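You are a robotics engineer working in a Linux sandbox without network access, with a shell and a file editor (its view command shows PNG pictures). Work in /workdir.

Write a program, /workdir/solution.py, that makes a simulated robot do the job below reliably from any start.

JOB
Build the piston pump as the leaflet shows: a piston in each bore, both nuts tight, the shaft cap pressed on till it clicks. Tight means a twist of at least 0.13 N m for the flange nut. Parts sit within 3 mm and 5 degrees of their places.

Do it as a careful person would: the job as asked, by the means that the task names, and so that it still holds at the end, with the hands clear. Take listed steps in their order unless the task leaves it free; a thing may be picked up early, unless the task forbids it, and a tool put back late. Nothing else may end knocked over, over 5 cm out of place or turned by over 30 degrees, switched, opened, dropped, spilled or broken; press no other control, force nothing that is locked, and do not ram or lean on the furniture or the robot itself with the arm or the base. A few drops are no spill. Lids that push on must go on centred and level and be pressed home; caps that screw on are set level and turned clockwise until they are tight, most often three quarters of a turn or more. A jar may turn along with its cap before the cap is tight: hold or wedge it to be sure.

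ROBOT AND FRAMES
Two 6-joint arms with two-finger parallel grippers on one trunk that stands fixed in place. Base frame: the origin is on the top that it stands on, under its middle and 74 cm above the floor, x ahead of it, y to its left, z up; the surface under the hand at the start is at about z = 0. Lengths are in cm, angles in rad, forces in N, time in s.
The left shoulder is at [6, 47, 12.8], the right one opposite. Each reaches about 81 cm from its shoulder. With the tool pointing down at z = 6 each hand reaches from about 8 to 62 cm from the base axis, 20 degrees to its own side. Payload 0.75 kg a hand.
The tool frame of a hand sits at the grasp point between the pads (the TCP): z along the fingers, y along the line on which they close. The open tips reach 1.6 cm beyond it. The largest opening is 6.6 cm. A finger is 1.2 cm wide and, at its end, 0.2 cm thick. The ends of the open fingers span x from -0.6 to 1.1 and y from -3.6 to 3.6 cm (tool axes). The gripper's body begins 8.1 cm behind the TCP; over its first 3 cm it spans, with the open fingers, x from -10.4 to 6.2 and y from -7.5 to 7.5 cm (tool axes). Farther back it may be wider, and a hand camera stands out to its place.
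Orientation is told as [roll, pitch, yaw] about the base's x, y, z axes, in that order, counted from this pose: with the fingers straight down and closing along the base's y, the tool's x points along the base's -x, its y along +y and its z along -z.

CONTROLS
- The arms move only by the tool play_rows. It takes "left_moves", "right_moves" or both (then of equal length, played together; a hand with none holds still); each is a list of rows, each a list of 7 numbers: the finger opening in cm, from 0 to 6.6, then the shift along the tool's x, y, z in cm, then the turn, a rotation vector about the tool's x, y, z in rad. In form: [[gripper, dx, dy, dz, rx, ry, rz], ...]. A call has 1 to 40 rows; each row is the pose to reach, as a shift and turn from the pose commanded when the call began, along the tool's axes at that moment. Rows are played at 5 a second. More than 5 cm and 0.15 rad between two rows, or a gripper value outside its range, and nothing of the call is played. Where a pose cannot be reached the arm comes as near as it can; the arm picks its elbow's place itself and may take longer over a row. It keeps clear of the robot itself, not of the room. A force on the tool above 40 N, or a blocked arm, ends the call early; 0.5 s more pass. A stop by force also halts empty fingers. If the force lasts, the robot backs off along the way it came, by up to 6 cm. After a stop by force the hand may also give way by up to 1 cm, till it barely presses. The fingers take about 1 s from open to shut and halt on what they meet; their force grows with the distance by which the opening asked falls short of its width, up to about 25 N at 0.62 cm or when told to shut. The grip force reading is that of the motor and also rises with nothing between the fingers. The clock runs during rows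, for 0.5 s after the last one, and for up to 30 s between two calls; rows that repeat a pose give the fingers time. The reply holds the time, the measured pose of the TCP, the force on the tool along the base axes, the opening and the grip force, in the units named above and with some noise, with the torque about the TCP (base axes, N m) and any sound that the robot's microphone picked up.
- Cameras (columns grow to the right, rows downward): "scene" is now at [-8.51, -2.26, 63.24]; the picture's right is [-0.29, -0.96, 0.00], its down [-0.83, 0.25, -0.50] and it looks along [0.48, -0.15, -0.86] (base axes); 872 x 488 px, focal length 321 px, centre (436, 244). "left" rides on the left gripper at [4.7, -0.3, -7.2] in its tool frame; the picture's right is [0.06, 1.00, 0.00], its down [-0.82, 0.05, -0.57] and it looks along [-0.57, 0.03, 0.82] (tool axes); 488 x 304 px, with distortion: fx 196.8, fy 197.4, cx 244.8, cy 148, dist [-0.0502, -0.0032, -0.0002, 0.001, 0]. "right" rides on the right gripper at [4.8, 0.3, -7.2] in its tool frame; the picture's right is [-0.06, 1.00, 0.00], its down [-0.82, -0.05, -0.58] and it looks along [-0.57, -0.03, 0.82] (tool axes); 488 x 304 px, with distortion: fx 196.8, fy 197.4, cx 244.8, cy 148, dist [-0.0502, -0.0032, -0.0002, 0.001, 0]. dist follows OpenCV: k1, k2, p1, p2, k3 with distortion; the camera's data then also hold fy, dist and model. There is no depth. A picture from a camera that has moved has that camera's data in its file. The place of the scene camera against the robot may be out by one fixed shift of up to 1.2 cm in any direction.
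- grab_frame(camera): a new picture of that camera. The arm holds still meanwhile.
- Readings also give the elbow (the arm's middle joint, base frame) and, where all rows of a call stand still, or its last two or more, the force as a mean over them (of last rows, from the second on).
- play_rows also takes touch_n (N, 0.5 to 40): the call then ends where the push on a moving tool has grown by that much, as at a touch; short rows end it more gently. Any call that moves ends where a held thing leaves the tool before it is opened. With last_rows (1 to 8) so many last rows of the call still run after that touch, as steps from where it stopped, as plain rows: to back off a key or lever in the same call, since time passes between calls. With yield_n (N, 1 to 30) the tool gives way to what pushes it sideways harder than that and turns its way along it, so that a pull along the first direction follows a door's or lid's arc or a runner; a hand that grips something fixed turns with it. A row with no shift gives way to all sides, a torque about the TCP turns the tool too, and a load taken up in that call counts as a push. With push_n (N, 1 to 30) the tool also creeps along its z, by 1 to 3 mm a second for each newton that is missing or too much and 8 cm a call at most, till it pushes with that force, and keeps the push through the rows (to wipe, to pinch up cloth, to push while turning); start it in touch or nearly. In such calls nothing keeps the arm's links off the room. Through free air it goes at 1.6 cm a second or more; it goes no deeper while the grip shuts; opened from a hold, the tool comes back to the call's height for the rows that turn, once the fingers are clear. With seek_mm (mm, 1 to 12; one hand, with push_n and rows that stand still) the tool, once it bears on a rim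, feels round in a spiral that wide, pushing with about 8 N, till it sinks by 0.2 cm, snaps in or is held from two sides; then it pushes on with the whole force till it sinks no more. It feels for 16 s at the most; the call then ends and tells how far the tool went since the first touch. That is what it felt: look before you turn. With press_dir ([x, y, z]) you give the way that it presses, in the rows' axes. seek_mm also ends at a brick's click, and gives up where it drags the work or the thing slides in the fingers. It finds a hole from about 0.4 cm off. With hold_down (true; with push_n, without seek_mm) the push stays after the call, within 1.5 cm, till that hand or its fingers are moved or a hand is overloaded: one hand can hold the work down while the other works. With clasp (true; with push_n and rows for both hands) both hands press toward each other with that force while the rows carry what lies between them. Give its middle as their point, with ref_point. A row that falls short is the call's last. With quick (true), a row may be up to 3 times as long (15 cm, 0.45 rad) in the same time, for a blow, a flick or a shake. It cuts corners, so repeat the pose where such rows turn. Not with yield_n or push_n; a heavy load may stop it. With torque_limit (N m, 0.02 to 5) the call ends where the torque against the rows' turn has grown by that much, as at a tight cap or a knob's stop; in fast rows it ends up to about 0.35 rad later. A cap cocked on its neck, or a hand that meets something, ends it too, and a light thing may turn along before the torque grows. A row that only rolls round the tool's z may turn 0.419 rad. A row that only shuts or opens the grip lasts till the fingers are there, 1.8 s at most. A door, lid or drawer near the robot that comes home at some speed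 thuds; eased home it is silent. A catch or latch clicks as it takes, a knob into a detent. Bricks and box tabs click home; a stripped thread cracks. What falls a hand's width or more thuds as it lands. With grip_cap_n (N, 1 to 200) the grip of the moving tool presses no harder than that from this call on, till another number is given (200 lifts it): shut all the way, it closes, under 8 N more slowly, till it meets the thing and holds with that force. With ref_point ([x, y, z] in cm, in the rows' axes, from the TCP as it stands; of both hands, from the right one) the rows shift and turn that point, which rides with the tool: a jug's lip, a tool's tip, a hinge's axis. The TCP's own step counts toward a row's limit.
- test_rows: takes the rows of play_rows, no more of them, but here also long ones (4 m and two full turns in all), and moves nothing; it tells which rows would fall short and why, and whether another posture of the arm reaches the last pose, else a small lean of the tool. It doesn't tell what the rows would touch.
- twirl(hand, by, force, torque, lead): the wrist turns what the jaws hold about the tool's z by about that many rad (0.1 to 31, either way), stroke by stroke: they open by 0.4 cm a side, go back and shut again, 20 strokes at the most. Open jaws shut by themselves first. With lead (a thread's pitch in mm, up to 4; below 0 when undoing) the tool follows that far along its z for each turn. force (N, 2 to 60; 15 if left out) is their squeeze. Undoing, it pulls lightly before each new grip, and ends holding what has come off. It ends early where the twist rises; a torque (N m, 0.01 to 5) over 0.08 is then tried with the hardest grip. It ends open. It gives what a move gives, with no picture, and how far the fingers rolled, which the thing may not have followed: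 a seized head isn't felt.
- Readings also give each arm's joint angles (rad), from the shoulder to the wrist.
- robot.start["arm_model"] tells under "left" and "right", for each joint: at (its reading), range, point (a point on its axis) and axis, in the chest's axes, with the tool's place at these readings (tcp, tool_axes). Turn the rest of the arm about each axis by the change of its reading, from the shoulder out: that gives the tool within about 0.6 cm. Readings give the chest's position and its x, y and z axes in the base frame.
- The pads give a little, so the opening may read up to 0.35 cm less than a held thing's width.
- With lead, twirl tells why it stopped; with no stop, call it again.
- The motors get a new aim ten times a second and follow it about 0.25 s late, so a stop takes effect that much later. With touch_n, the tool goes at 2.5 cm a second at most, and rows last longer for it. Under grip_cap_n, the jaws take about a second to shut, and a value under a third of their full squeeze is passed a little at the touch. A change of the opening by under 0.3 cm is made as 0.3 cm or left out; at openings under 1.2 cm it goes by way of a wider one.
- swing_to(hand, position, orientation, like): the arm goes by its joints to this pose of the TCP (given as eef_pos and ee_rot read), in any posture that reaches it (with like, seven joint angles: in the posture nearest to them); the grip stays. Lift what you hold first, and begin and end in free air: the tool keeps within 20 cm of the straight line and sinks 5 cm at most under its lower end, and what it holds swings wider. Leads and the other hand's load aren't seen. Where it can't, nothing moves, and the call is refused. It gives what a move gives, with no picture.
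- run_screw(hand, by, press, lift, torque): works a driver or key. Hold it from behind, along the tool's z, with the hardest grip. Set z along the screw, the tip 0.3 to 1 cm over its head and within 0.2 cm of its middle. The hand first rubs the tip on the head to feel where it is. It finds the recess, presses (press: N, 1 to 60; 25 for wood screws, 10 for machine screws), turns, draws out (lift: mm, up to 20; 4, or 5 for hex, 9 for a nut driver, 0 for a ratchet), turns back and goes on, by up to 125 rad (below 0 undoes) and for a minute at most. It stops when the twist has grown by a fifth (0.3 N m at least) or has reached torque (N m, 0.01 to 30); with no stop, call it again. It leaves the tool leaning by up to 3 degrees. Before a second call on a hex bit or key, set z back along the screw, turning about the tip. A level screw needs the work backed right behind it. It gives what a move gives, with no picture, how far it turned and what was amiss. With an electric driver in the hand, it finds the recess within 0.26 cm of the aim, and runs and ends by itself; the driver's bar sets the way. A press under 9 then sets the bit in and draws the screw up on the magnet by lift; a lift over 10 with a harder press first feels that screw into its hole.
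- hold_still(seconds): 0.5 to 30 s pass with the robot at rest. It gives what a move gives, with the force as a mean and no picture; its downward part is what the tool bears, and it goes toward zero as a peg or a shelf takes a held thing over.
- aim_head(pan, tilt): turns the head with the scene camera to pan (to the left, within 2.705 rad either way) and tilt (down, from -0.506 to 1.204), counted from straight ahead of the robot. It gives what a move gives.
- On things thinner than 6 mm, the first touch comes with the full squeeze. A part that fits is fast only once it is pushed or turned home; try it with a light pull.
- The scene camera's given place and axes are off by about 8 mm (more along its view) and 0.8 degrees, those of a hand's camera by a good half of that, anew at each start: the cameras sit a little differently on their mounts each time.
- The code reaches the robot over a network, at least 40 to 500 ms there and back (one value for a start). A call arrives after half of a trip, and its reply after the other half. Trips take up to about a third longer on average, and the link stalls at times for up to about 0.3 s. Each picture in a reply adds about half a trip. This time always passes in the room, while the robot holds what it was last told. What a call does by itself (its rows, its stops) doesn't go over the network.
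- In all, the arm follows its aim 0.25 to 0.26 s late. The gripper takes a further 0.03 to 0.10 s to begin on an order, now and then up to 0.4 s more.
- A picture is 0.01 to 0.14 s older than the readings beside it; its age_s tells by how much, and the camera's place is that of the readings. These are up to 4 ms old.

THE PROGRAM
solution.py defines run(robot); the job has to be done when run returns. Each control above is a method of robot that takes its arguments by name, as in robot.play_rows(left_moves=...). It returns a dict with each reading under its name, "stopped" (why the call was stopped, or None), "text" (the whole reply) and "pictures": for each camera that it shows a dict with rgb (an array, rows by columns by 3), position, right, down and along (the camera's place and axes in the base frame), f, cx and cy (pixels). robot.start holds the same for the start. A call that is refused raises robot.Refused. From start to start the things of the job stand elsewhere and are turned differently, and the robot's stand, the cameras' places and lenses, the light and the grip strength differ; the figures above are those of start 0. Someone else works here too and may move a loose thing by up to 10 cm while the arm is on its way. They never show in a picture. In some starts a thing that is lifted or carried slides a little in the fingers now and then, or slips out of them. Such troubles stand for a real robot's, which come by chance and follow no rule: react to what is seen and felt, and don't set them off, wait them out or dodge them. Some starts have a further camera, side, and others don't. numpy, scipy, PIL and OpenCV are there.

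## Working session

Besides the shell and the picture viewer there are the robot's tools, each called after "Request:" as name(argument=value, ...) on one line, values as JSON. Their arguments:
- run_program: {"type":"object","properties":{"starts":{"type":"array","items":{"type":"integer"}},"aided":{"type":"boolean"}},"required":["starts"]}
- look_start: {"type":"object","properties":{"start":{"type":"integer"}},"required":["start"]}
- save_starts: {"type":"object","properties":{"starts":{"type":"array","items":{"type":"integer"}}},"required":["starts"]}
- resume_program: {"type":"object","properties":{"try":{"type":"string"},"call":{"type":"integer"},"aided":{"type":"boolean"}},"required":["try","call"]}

Start 0 reads:
t: 0.0
left_eef_pos: [27.86, 31.27, 34.52]
left_ee_rot: [0.005, 0.005, -0.002]
left_force: [-0.9, -1.0, 0.1]
left_wrist_torque: [0.01, 0.0, 0.04]
left_width: 6.6
left_grasp_force: 0.0
left_joint angles: [0.625, -0.222, 0.0, 1.412, 0.0, 1.96, 0.621]
left_elbow: [5.39, 47.51, 43.4]
right_eef_pos: [39.61, -46.98, 20.45]
right_ee_rot: [0.0, 0.01, 0.003]
right_force: [-0.5, -0.2, -0.1]
right_wrist_torque: [0.0, 0.0, -0.03]
right_width: 6.6
right_grasp_force: 0.1
right_joint angles: [0.002, -0.068, 0.0, 1.73, 0.0, 1.491, -0.003]
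right_elbow: [9.91, -47.02, 43.1]
chest position: [0.0, -0.0, 12.8]
chest axes: [[1.0, 0.0, 0.0], [0.0, 1.0, 0.0], [0.0, 0.0, 1.0]]
head pan, tilt: [-0.293, 1.044]
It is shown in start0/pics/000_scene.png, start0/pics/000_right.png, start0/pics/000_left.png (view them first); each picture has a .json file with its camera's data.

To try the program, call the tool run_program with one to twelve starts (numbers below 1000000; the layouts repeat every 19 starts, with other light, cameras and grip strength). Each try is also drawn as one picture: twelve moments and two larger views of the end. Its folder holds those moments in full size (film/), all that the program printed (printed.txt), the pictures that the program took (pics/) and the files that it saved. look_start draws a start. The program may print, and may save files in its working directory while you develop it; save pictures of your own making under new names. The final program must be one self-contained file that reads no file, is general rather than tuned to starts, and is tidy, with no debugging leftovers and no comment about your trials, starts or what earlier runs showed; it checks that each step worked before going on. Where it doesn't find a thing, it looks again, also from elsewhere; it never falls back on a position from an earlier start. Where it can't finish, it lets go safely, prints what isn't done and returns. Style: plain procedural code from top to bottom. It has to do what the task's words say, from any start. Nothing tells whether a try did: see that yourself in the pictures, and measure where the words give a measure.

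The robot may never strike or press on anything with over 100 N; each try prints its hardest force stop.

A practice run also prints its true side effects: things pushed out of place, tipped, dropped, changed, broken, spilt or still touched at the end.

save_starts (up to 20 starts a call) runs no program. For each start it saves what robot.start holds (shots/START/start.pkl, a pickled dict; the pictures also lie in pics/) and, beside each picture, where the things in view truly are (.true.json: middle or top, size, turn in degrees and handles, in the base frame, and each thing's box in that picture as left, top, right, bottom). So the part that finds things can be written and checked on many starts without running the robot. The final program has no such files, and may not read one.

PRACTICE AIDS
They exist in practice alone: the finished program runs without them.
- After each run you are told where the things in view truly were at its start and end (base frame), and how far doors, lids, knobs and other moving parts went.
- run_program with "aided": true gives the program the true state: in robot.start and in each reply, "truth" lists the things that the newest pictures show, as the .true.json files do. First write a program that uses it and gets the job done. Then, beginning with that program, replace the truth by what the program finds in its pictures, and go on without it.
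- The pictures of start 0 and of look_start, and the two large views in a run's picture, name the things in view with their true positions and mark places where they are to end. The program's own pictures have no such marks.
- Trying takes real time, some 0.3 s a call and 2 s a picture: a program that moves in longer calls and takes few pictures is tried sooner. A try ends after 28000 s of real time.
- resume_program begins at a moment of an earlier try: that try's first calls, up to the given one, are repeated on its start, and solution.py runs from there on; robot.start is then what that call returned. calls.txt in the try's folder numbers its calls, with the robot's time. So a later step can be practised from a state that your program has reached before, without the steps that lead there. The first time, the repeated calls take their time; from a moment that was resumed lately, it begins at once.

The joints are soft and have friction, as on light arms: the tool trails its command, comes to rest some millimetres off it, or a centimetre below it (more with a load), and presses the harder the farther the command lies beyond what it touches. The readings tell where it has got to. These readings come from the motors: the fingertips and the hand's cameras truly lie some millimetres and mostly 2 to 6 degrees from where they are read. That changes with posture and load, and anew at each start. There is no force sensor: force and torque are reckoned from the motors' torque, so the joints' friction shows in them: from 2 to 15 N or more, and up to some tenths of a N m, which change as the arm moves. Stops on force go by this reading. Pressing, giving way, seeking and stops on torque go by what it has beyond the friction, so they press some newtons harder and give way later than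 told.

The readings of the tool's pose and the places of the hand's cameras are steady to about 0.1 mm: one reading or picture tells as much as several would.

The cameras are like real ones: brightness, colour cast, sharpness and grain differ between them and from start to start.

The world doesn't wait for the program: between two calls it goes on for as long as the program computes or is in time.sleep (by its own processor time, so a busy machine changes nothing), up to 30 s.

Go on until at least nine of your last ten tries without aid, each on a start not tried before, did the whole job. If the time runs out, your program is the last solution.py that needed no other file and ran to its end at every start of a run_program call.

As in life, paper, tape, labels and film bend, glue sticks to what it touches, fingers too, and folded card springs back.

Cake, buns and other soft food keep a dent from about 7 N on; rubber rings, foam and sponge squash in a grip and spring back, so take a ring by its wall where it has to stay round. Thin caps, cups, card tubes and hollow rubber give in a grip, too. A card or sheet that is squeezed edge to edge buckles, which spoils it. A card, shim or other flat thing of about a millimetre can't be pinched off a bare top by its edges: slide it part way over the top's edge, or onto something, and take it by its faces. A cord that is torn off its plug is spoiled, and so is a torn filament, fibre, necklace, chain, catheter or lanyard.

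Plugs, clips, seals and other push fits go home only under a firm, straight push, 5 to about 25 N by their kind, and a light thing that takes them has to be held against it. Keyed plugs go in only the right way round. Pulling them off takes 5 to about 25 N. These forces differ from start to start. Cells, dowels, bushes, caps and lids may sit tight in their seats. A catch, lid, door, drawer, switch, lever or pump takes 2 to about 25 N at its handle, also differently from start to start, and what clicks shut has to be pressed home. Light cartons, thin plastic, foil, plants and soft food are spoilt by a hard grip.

```bash
cd /workdir; ls -laR . | head -50; cat start0/pics/*.json
```

```text
.:
total 16
drwxr-xr-x  4 agent agent 4096 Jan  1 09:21 .
drwxr-xr-x 22 root  root  4096 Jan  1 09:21 ..
drwxr-xr-x  2 agent agent 4096 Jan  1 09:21 pics
drwxr-xr-x  3 agent agent 4096 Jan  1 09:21 start0

./pics:
total 8
drwxr-xr-x 2 agent agent 4096 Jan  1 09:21 .
drwxr-xr-x 4 agent agent 4096 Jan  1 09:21 ..

./start0:
total 12
drwxr-xr-x 3 agent agent 4096 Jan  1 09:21 .
drwxr-xr-x 4 agent agent 4096 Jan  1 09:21 ..
drwxr-xr-x 2 agent agent 4096 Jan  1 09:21 pics

./start0/pics:
total 1132
drwxr-xr-x 2 agent agent   4096 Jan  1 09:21 .
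drwxr-xr-x 3 agent agent   4096 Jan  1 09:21 ..
-rw-r--r-- 1 agent agent    274 Jan  1  1970 000_left.json
-rw-r--r-- 1 agent agent 237908 Jan  1  1970 000_left.png
-rw-r--r-- 1 agent agent    275 Jan  1  1970 000_right.json
-rw-r--r-- 1 agent agent 189101 Jan  1  1970 000_right.png
-rw-r--r-- 1 agent agent    196 Jan  1  1970 000_scene.json
-rw-r--r-- 1 agent agent 702709 Jan  1  1970 000_scene.png
{"position": [23.09, 30.96, 41.71], "right": [-0.0589, 0.9983, 0.0047], "down": [0.8205, 0.0457, 0.5697], "along": [0.5686, 0.0374, -0.8218], "f": 196.8, "cx": 244.8, "cy": 148.0, "fy": 197.4, "dist": [-0.0502, -0.0032, -0.0002, 0.001, 0], "model": "radial", "age_s": 0.115}{"position": [34.78, -46.63, 27.6], "right": [0.056, 0.9984, -0.0018], "down": [0.8227, -0.0451, 0.5667], "along": [0.5658, -0.0332, -0.8239], "f": 196.8, "cx": 244.8, "cy": 148.0, "fy": 197.4, "dist": [-0.0502, -0.0032, -0.0002, 0.001, 0], "model": "radial", "age_s": 0.107}{"position": [-8.51, -2.26, 63.24], "right": [-0.2883, -0.9575, 0.0], "down": [-0.8275, 0.2491, -0.5032], "along": [0.4819, -0.1451, -0.8642], "f": 321.4, "cx": 436.0, "cy": 244.0, "age_s": 0.129}
```

View /workdir/start0/pics/000_scene.png

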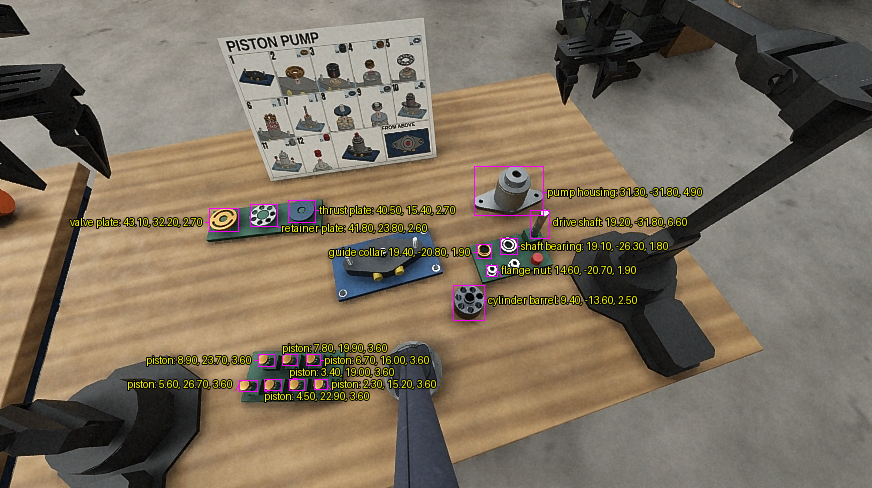

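View /workdir/start0/pics/000_right.png

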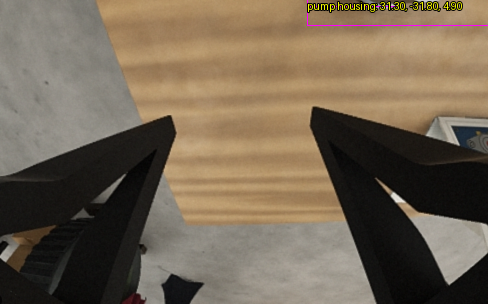

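View /workdir/start0/pics/000_left.png

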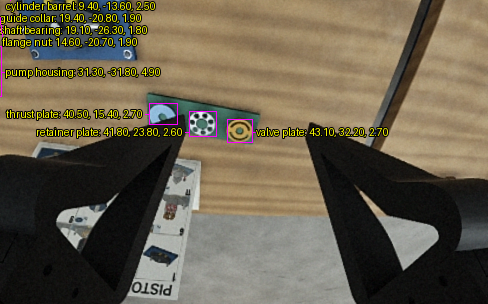

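Request:
save_starts(starts=[0,1,2,3,4,5,6,7,8,9,10,11,12,13,14,15,16,17,18])

```text
shots/0: start.pkl, pics/000_scene.true.json, pics/000_right.true.json, pics/000_left.true.json
shots/1: start.pkl, pics/000_scene.true.json, pics/000_right.true.json, pics/000_left.true.json, pics/000_side.true.json
shots/2: start.pkl, pics/000_scene.true.json, pics/000_right.true.json, pics/000_left.true.json, pics/000_side.true.json
shots/3: start.pkl, pics/000_scene.true.json, pics/000_right.true.json, pics/000_left.true.json, pics/000_side.true.json
shots/4: start.pkl, pics/000_scene.true.json, pics/000_right.true.json, pics/000_left.true.json
shots/5: start.pkl, pics/000_scene.true.json, pics/000_right.true.json, pics/000_left.true.json, pics/000_side.true.json
shots/6: start.pkl, pics/000_scene.true.json, pics/000_right.true.json, pics/000_left.true.json, pics/000_side.true.json
shots/7: start.pkl, pics/000_scene.true.json, pics/000_right.true.json, pics/000_left.true.json, pics/000_side.true.json
shots/8: start.pkl, pics/000_scene.true.json, pics/000_right.true.json, pics/000_left.true.json, pics/000_side.true.json
shots/9: start.pkl, pics/000_scene.true.json, pics/000_right.true.json, pics/000_left.true.json, pics/000_side.true.json
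shots/10: start.pkl, pics/000_scene.true.json, pics/000_right.true.json, pics/000_left.true.json, pics/000_side.true.json
shots/11: start.pkl, pics/000_scene.true.json, pics/000_right.true.json, pics/000_left.true.json
shots/12: start.pkl, pics/000_scene.true.json, pics/000_right.true.json, pics/000_left.true.json, pics/000_side.true.json
shots/13: start.pkl, pics/000_scene.true.json, pics/000_right.true.json, pics/000_left.true.json, pics/000_side.true.json
shots/14: start.pkl, pics/000_scene.true.json, pics/000_right.true.json, pics/000_left.true.json, pics/000_side.true.json
shots/15: start.pkl, pics/000_scene.true.json, pics/000_right.true.json, pics/000_left.true.json, pics/000_side.true.json
shots/16: start.pkl, pics/000_scene.true.json, pics/000_right.true.json, pics/000_left.true.json
shots/17: start.pkl, pics/000_scene.true.json, pics/000_right.true.json, pics/000_left.true.json
shots/18: start.pkl, pics/000_scene.true.json, pics/000_right.true.json, pics/000_left.true.json, pics/000_side.true.json
```

```bash
cd /workdir; ls -R shots | head -40; nproc; free -g; python3 -c "import cv2, numpy, scipy, PIL; print(cv2.__version__, numpy.__version__, scipy.__version__, PIL.__version__)"; python3 --version; pip list 2>/dev/null
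```

```text
shots:
0
1
10
11
12
13
14
15
16
17
18
2
3
4
5
6
7
8
9

shots/0:
pics
start.pkl

shots/0/pics:
000_left.json
000_left.png
000_left.true.json
000_right.json
000_right.png
000_right.true.json
000_scene.json
000_scene.png
000_scene.true.json

shots/1:
pics
start.pkl

2
               total        used        free      shared  buff/cache   available
Mem:               3           0           3           0           0           3
Swap:              0           0           0
4.12.0 2.3.5 1.16.1 12.3.0
Python 3.13.15
```

```bash
cd /workdir; cat shots/0/pics/000_scene.true.json; echo; python3 -c "
import pickle
s=pickle.load(open('shots/0/start.pkl','rb'))
for k,v in s.items():
    if k=='pictures':
        for c,p in v.items(): print(c,{a:(b if a!='rgb' else b.shape) for a,b in p.items()})
    else: print(k,v)
"
```

```text
{"time_s": 0.0, "things": [{"name": "valve plate", "centre": [43.1, 32.2, 2.7], "size": [5.8, 5.8, 0.6], "yaw": -99.0, "tilt": 0, "foot_top_z": [2.4, 3.0], "box": [209, 208, 238, 231]}, {"name": "cylinder barrel", "centre": [9.4, -13.6, 2.5], "size": [5.8, 5.8, 5.0], "yaw": -91.0, "tilt": 0, "foot_top_z": [0.0, 5.0], "box": [453, 285, 484, 320]}, {"name": "guide collar", "centre": [19.4, -20.8, 1.9], "size": [3.0, 3.0, 1.4], "yaw": -91.0, "tilt": 0, "foot_top_z": [1.2, 2.6], "box": [477, 244, 491, 258]}, {"name": "retainer plate", "centre": [41.8, 23.8, 2.6], "size": [5.8, 5.8, 0.4], "yaw": -99.0, "tilt": 0, "foot_top_z": [2.4, 2.8], "box": [250, 204, 277, 226]}, {"name": "piston", "centre": [5.6, 26.7, 3.6], "size": [1.6, 1.6, 4.7], "yaw": -106.0, "tilt": 0, "foot_top_z": [1.2, 5.9], "box": [239, 380, 257, 391]}, {"name": "piston", "centre": [4.5, 22.9, 3.6], "size": [1.6, 1.6, 4.7], "yaw": -106.0, "tilt": 0, "foot_top_z": [1.2, 5.9], "box":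 [264, 379, 281, 390]}, {"name": "piston", "centre": [3.4, 19.0, 3.6], "size": [1.6, 1.6, 4.7], "yaw": -106.0, "tilt": 0, "foot_top_z": [1.2, 5.9], "box": [289, 379, 304, 390]}, {"name": "piston", "centre": [2.3, 15.2, 3.6], "size": [1.6, 1.6, 4.7], "yaw": -106.0, "tilt": 0, "foot_top_z": [1.2, 5.9], "box": [314, 379, 327, 389]}, {"name": "piston", "centre": [8.9, 23.7, 3.6], "size": [1.6, 1.6, 4.7], "yaw": -106.0, "tilt": 0, "foot_top_z": [1.2, 5.9], "box": [258, 354, 274, 366]}, {"name": "piston", "centre": [7.8, 19.9, 3.6], "size": [1.6, 1.6, 4.7], "yaw": -106.0, "tilt": 0, "foot_top_z": [1.2, 5.9], "box": [282, 354, 297, 365]}, {"name": "piston", "centre": [6.7, 16.0, 3.6], "size": [1.6, 1.6, 4.7], "yaw": -106.0, "tilt": 0, "foot_top_z": [1.2, 5.9], "box": [306, 354, 320, 365]}, {"name": "drive shaft", "centre": [19.2, -31.8, 6.6], "size": [1.6, 1.6, 10.8], "yaw": -91.0, "tilt": 0, "foot_top_z": [1.2, 12.0], "box": [530, 210, 549, 238]}, {"name": "thrust plate", "centre": [40.5, 15.4, 2.7], "size": [5.8, 5.8, 0.6], "yaw": -99.0, "tilt": 0, "foot_top_z": [2.4, 3.0], "box": [288, 200, 315, 222]}, {"name": "shaft bearing", "centre": [19.1, -26.3, 1.8], "size": [3.5, 3.5, 1.1], "yaw": -91.0, "tilt": 0, "foot_top_z": [1.2, 2.3], "box": [500, 238, 517, 254]}, {"name": "pump housing", "centre": [31.3, -31.8, 4.9], "size": [16.7, 8.0, 9.8], "yaw": -99.0, "tilt": 0, "foot_top_z": [0.0, 9.8], "box": [474, 166, 543, 215]}, {"name": "flange nut", "centre": [14.6, -20.7, 1.9], "size": [2.2, 2.2, 1.4], "yaw": -91.0, "tilt": 0, "foot_top_z": [1.2, 2.6], "box": [486, 265, 497, 276]}]}
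stopped None
text t: 0.0
left_eef_pos: [27.86, 31.27, 34.52]
left_ee_rot: [0.005, 0.005, -0.002]
left_force: [-0.9, -1.0, 0.1]
left_wrist_torque: [0.01, 0.0, 0.04]
left_width: 6.6
left_grasp_force: 0.0
left_joint angles: [0.625, -0.222, 0.0, 1.412, 0.0, 1.96, 0.621]
left_elbow: [5.39, 47.51, 43.4]
right_eef_pos: [39.61, -46.98, 20.45]
right_ee_rot: [0.0, 0.01, 0.003]
right_force: [-0.5, -0.2, -0.1]
right_wrist_torque: [0.0, 0.0, -0.03]
right_width: 6.6
right_grasp_force: 0.1
right_joint angles: [0.002, -0.068, 0.0, 1.73, 0.0, 1.491, -0.003]
right_elbow: [9.91, -47.02, 43.1]
chest position: [0.0, -0.0, 12.8]
chest axes: [[1.0, 0.0, 0.0], [0.0, 1.0, 0.0], [0.0, 0.0, 1.0]]
head pan, tilt: [-0.293, 1.044]
t 0.0
left_eef_pos [27.86, 31.27, 34.52]
left_ee_rot [0.005, 0.005, -0.002]
left_force [-0.9, -1.0, 0.1]
left_wrist_torque [0.01, 0.0, 0.04]
left_width 6.6
left_grasp_force 0.0
left_joint angles [0.625, -0.222, 0.0, 1.412, 0.0, 1.96, 0.621]
left_elbow [5.39, 47.51, 43.4]
right_eef_pos [39.61, -46.98, 20.45]
right_ee_rot [0.0, 0.01, 0.003]
right_force [-0.5, -0.2, -0.1]
right_wrist_torque [0.0, 0.0, -0.03]
right_width 6.6
right_grasp_force 0.1
right_joint angles [0.002, -0.068, 0.0, 1.73, 0.0, 1.491, -0.003]
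right_elbow [9.91, -47.02, 43.1]
chest position [0.0, -0.0, 12.8]
chest axes [[1.0, 0.0, 0.0], [0.0, 1.0, 0.0], [0.0, 0.0, 1.0]]
head pan, tilt [-0.293, 1.044]
scene {'position': array([-8.51, -2.26, 63.24]), 'right': array([-0.2883, -0.9575,  0.    ]), 'down': array([-0.8275,  0.2491, -0.5032]), 'along': array([ 0.4819, -0.1451, -0.8642]), 'f': 321.4, 'cx': 436.0, 'cy': 244.0, 'age_s': 0.129, 'rgb': (488, 872, 3)}
right {'position': array([ 34.78, -46.63,  27.6 ]), 'right': array([ 0.056 ,  0.9984, -0.0018]), 'down': array([ 0.8227, -0.0451,  0.5667]), 'along': array([ 0.5658, -0.0332, -0.8239]), 'f': 196.8, 'cx': 244.8, 'cy': 148.0, 'fy': 197.4, 'dist': array([-0.0502, -0.0032, -0.0002,  0.001 ,  0.    ]), 'model': 'radial', 'age_s': 0.107, 'rgb': (304, 488, 3)}
left {'position': array([23.09, 30.96, 41.71]), 'right': array([-0.0589,  0.9983,  0.0047]), 'down': array([0.8205, 0.0457, 0.5697]), 'along': array([ 0.5686,  0.0374, -0.8218]), 'f': 196.8, 'cx': 244.8, 'cy': 148.0, 'fy': 197.4, 'dist': array([-0.0502, -0.0032, -0.0002,  0.001 ,  0.    ]), 'model': 'radial', 'age_s': 0.115, 'rgb': (304, 488, 3)}
arm_model {'left': {'at': [0.62413, -0.22166, 0.0, 1.41249, -0.00017, 1.95948, 0.62221], 'range': [[-3.05433, 3.05433], [-1.81514, 1.22173], [0.0, 0.0], [0.03491, 3.10669], [-3.05433, 3.05433], [-1.8326, 2.19911], [-3.05433, 3.05433]], 'point': [[6.0, 47.0, -4.8], [6.0, 47.0, 0.0], [6.0, 47.0, 0.0], [5.36, 47.46, 30.58], [20.43, 36.6, 38.0], [27.97, 31.18, 41.71], [27.9, 31.23, 31.23]], 'axis': [[0.0, 0.0, -1.0], [0.5844, 0.8114, 0.0], [0.0, 0.0, 0.0], [0.5844, 0.8114, 0.0], [-0.7535, 0.5428, -0.3709], [0.5844, 0.8115, 0.0001], [0.0069, -0.0051, 1.0]], 'slides': [False, False, False, False, False, False, False], 'tcp': [27.84, 31.28, 21.73], 'tool_axes': [[-1.0, 0.0012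, 0.0061], [0.0012, 1.0, 0.0051], [-0.0061, 0.0051, -1.0]]}, 'right': {'at': [0.00122, -0.06737, 0.0, 1.72875, -0.00035, 1.49051, -0.00314], 'range': [[-3.05433, 3.05433], [-1.81514, 1.22173], [0.0, 0.0], [0.03491, 3.10669], [-3.05433, 3.05433], [-1.8326, 2.19911], [-3.05433, 3.05433]], 'point': [[6.0, -47.0, -4.8], [6.0, -47.0, 0.0], [6.0, -47.0, 0.0], [9.92, -47.0, 30.34], [29.84, -46.97, 28.52], [39.8, -46.96, 27.62], [39.69, -46.96, 17.15]], 'axis': [[0.0, 0.0, 1.0], [-0.0013, 1.0, 0.0], [0.0, 0.0, 0.0], [-0.0013, 1.0, 0.0], [0.9959, 0.0013, -0.0906], [-0.0013, 1.0, -0.0004], [-0.0104, -0.0004, -0.9999]], 'slides': [False, False, False, False, False, False, False], 'tcp': [39.6, -46.97, 7.65], 'tool_axes': [[-0.9999, -0.0036, 0.0096], [-0.0036, 1.0, -0.0004], [-0.0096, -0.0004, -1.0]]}}
```

```bash
cd /workdir; python3 -c "
from PIL import Image
im=Image.open('shots/0/pics/000_scene.png')
im.crop((210,10,450,190)).resize((1440,1080),Image.LANCZOS).save('pics/a.png')
im.crop((320,150,570,330)).resize((1500,1080),Image.LANCZOS).save('pics/b.png')
"
```

```text
(no output)
```

View /workdir/pics/a.png

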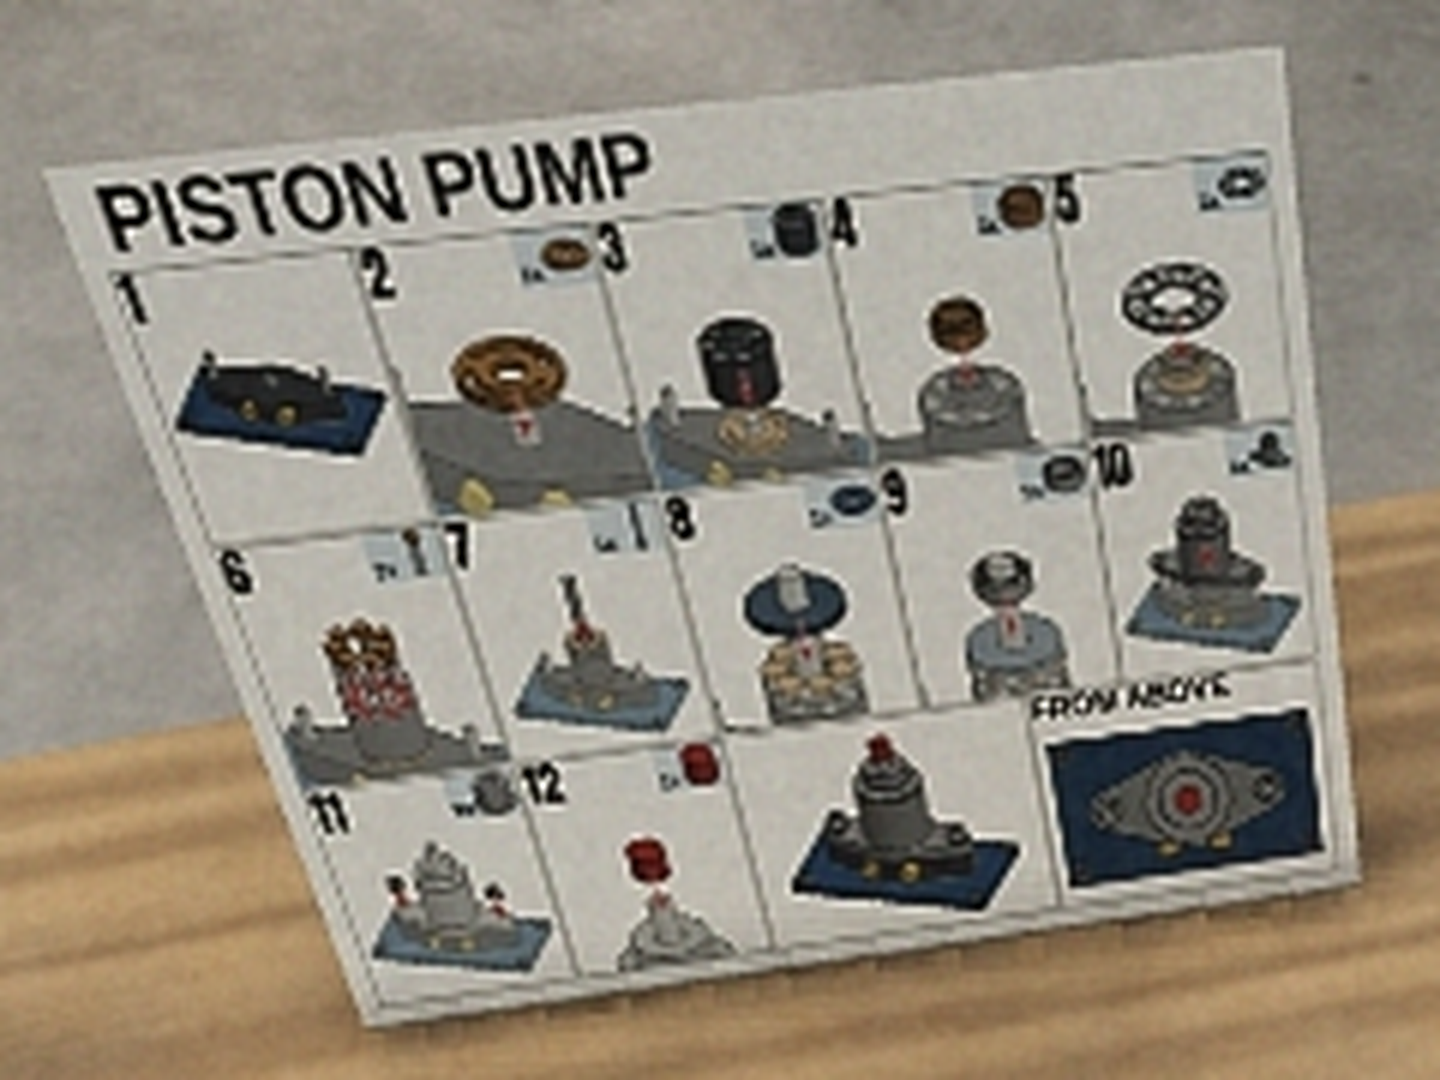

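View /workdir/pics/b.png

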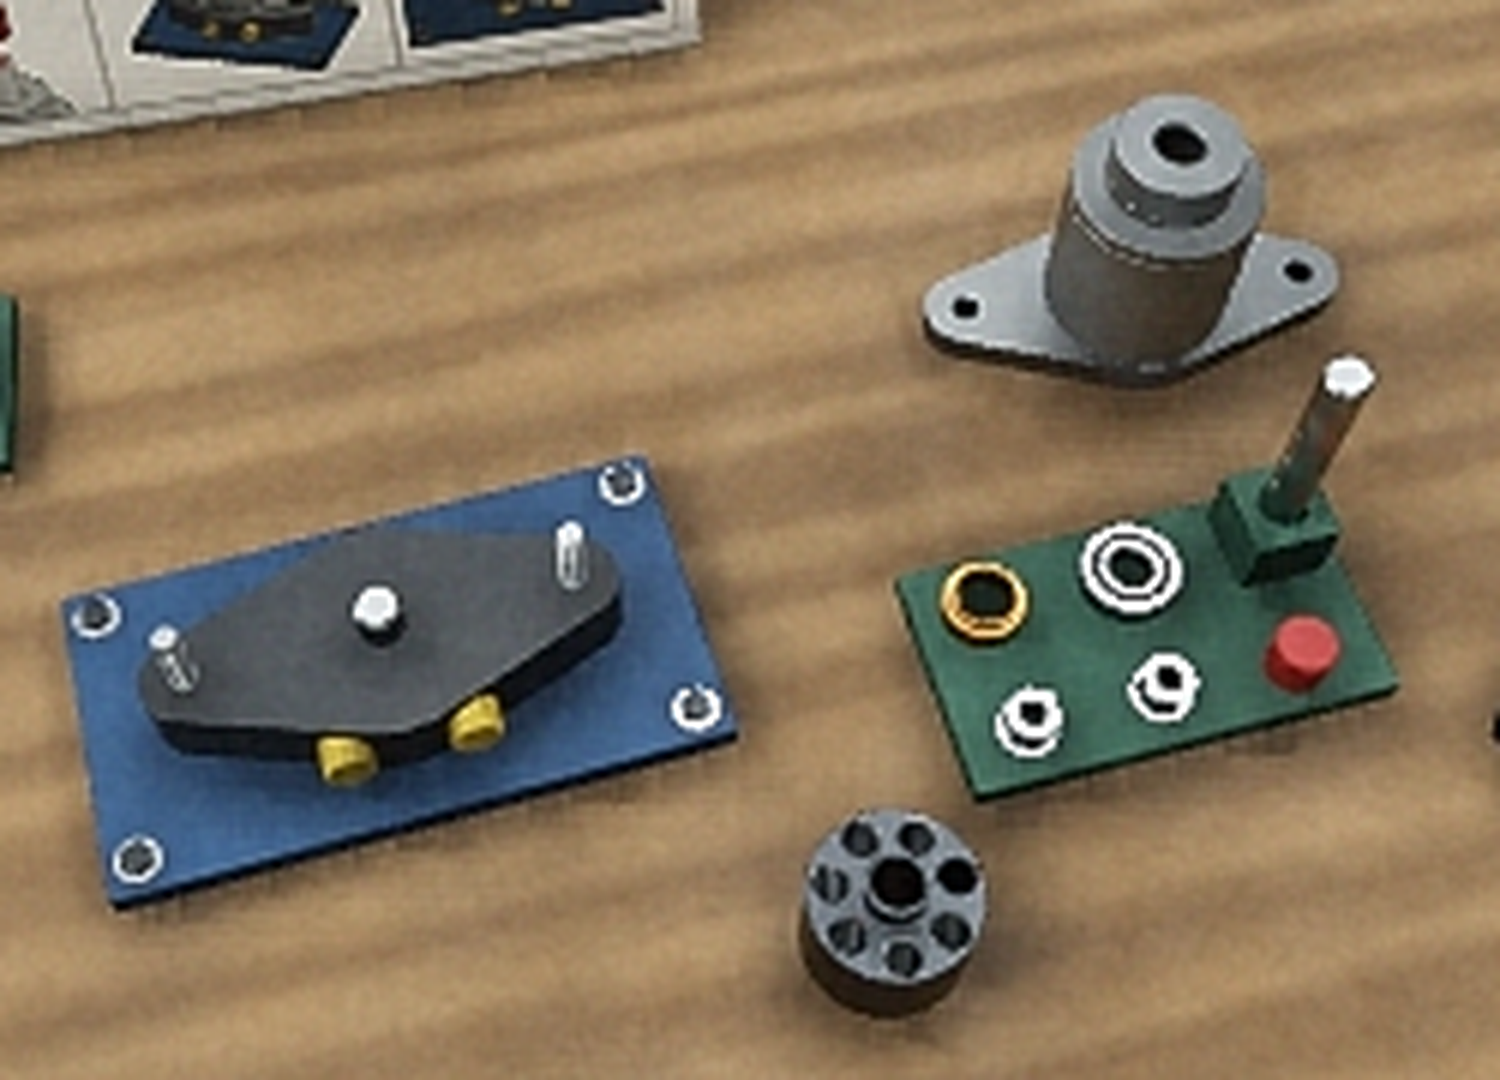

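```bash
cd /workdir; python3 -c "
from PIL import Image, ImageDraw
for k in range(4):
    W=Image.new('RGB',(872*2,488*3))
    for j in range(6):
        i=k*6+j
        if i>18: break
        im=Image.open(f'shots/{i}/pics/000_scene.png').convert('RGB')
        ImageDraw.Draw(im).text((5,5),str(i),fill=(255,0,0),font_size=24)
        W.paste(im,((j%2)*872,(j//2)*488))
    W.save(f'pics/m{k}.png')
"
python3 - <<'E'
import json,glob,pickle
for i in range(19):
    s=pickle.load(open(f'/workdir/shots/{i}/start.pkl','rb'))
    print(i, s['left_eef_pos'], s['right_eef_pos'], s['head pan, tilt'], s['chest position'], s['pictures']['scene']['position'], s['pictures']['scene']['f'], s['pictures']['scene']['rgb'].shape, s['pictures']['left']['f'],s['pictures']['left']['rgb'].shape, s['arm_model']['left']['point'][1], (s['pictures']['side']['position'],s['pictures']['side']['f'],s['pictures']['side']['rgb'].shape) if 'side' in s['pictures'] else None)
E
```

```text
0 [27.86, 31.27, 34.52] [39.61, -46.98, 20.45] [-0.293, 1.044] [0.0, -0.0, 12.8] [-8.51 -2.26 63.24] 321.4 (488, 872, 3) 196.8 (304, 488, 3) [6.0, 47.0, 0.0] NoneTraceback (most recent call last):
  File "<stdin>", line 4, in <module>
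KeyError: 'head pan, tilt'
```

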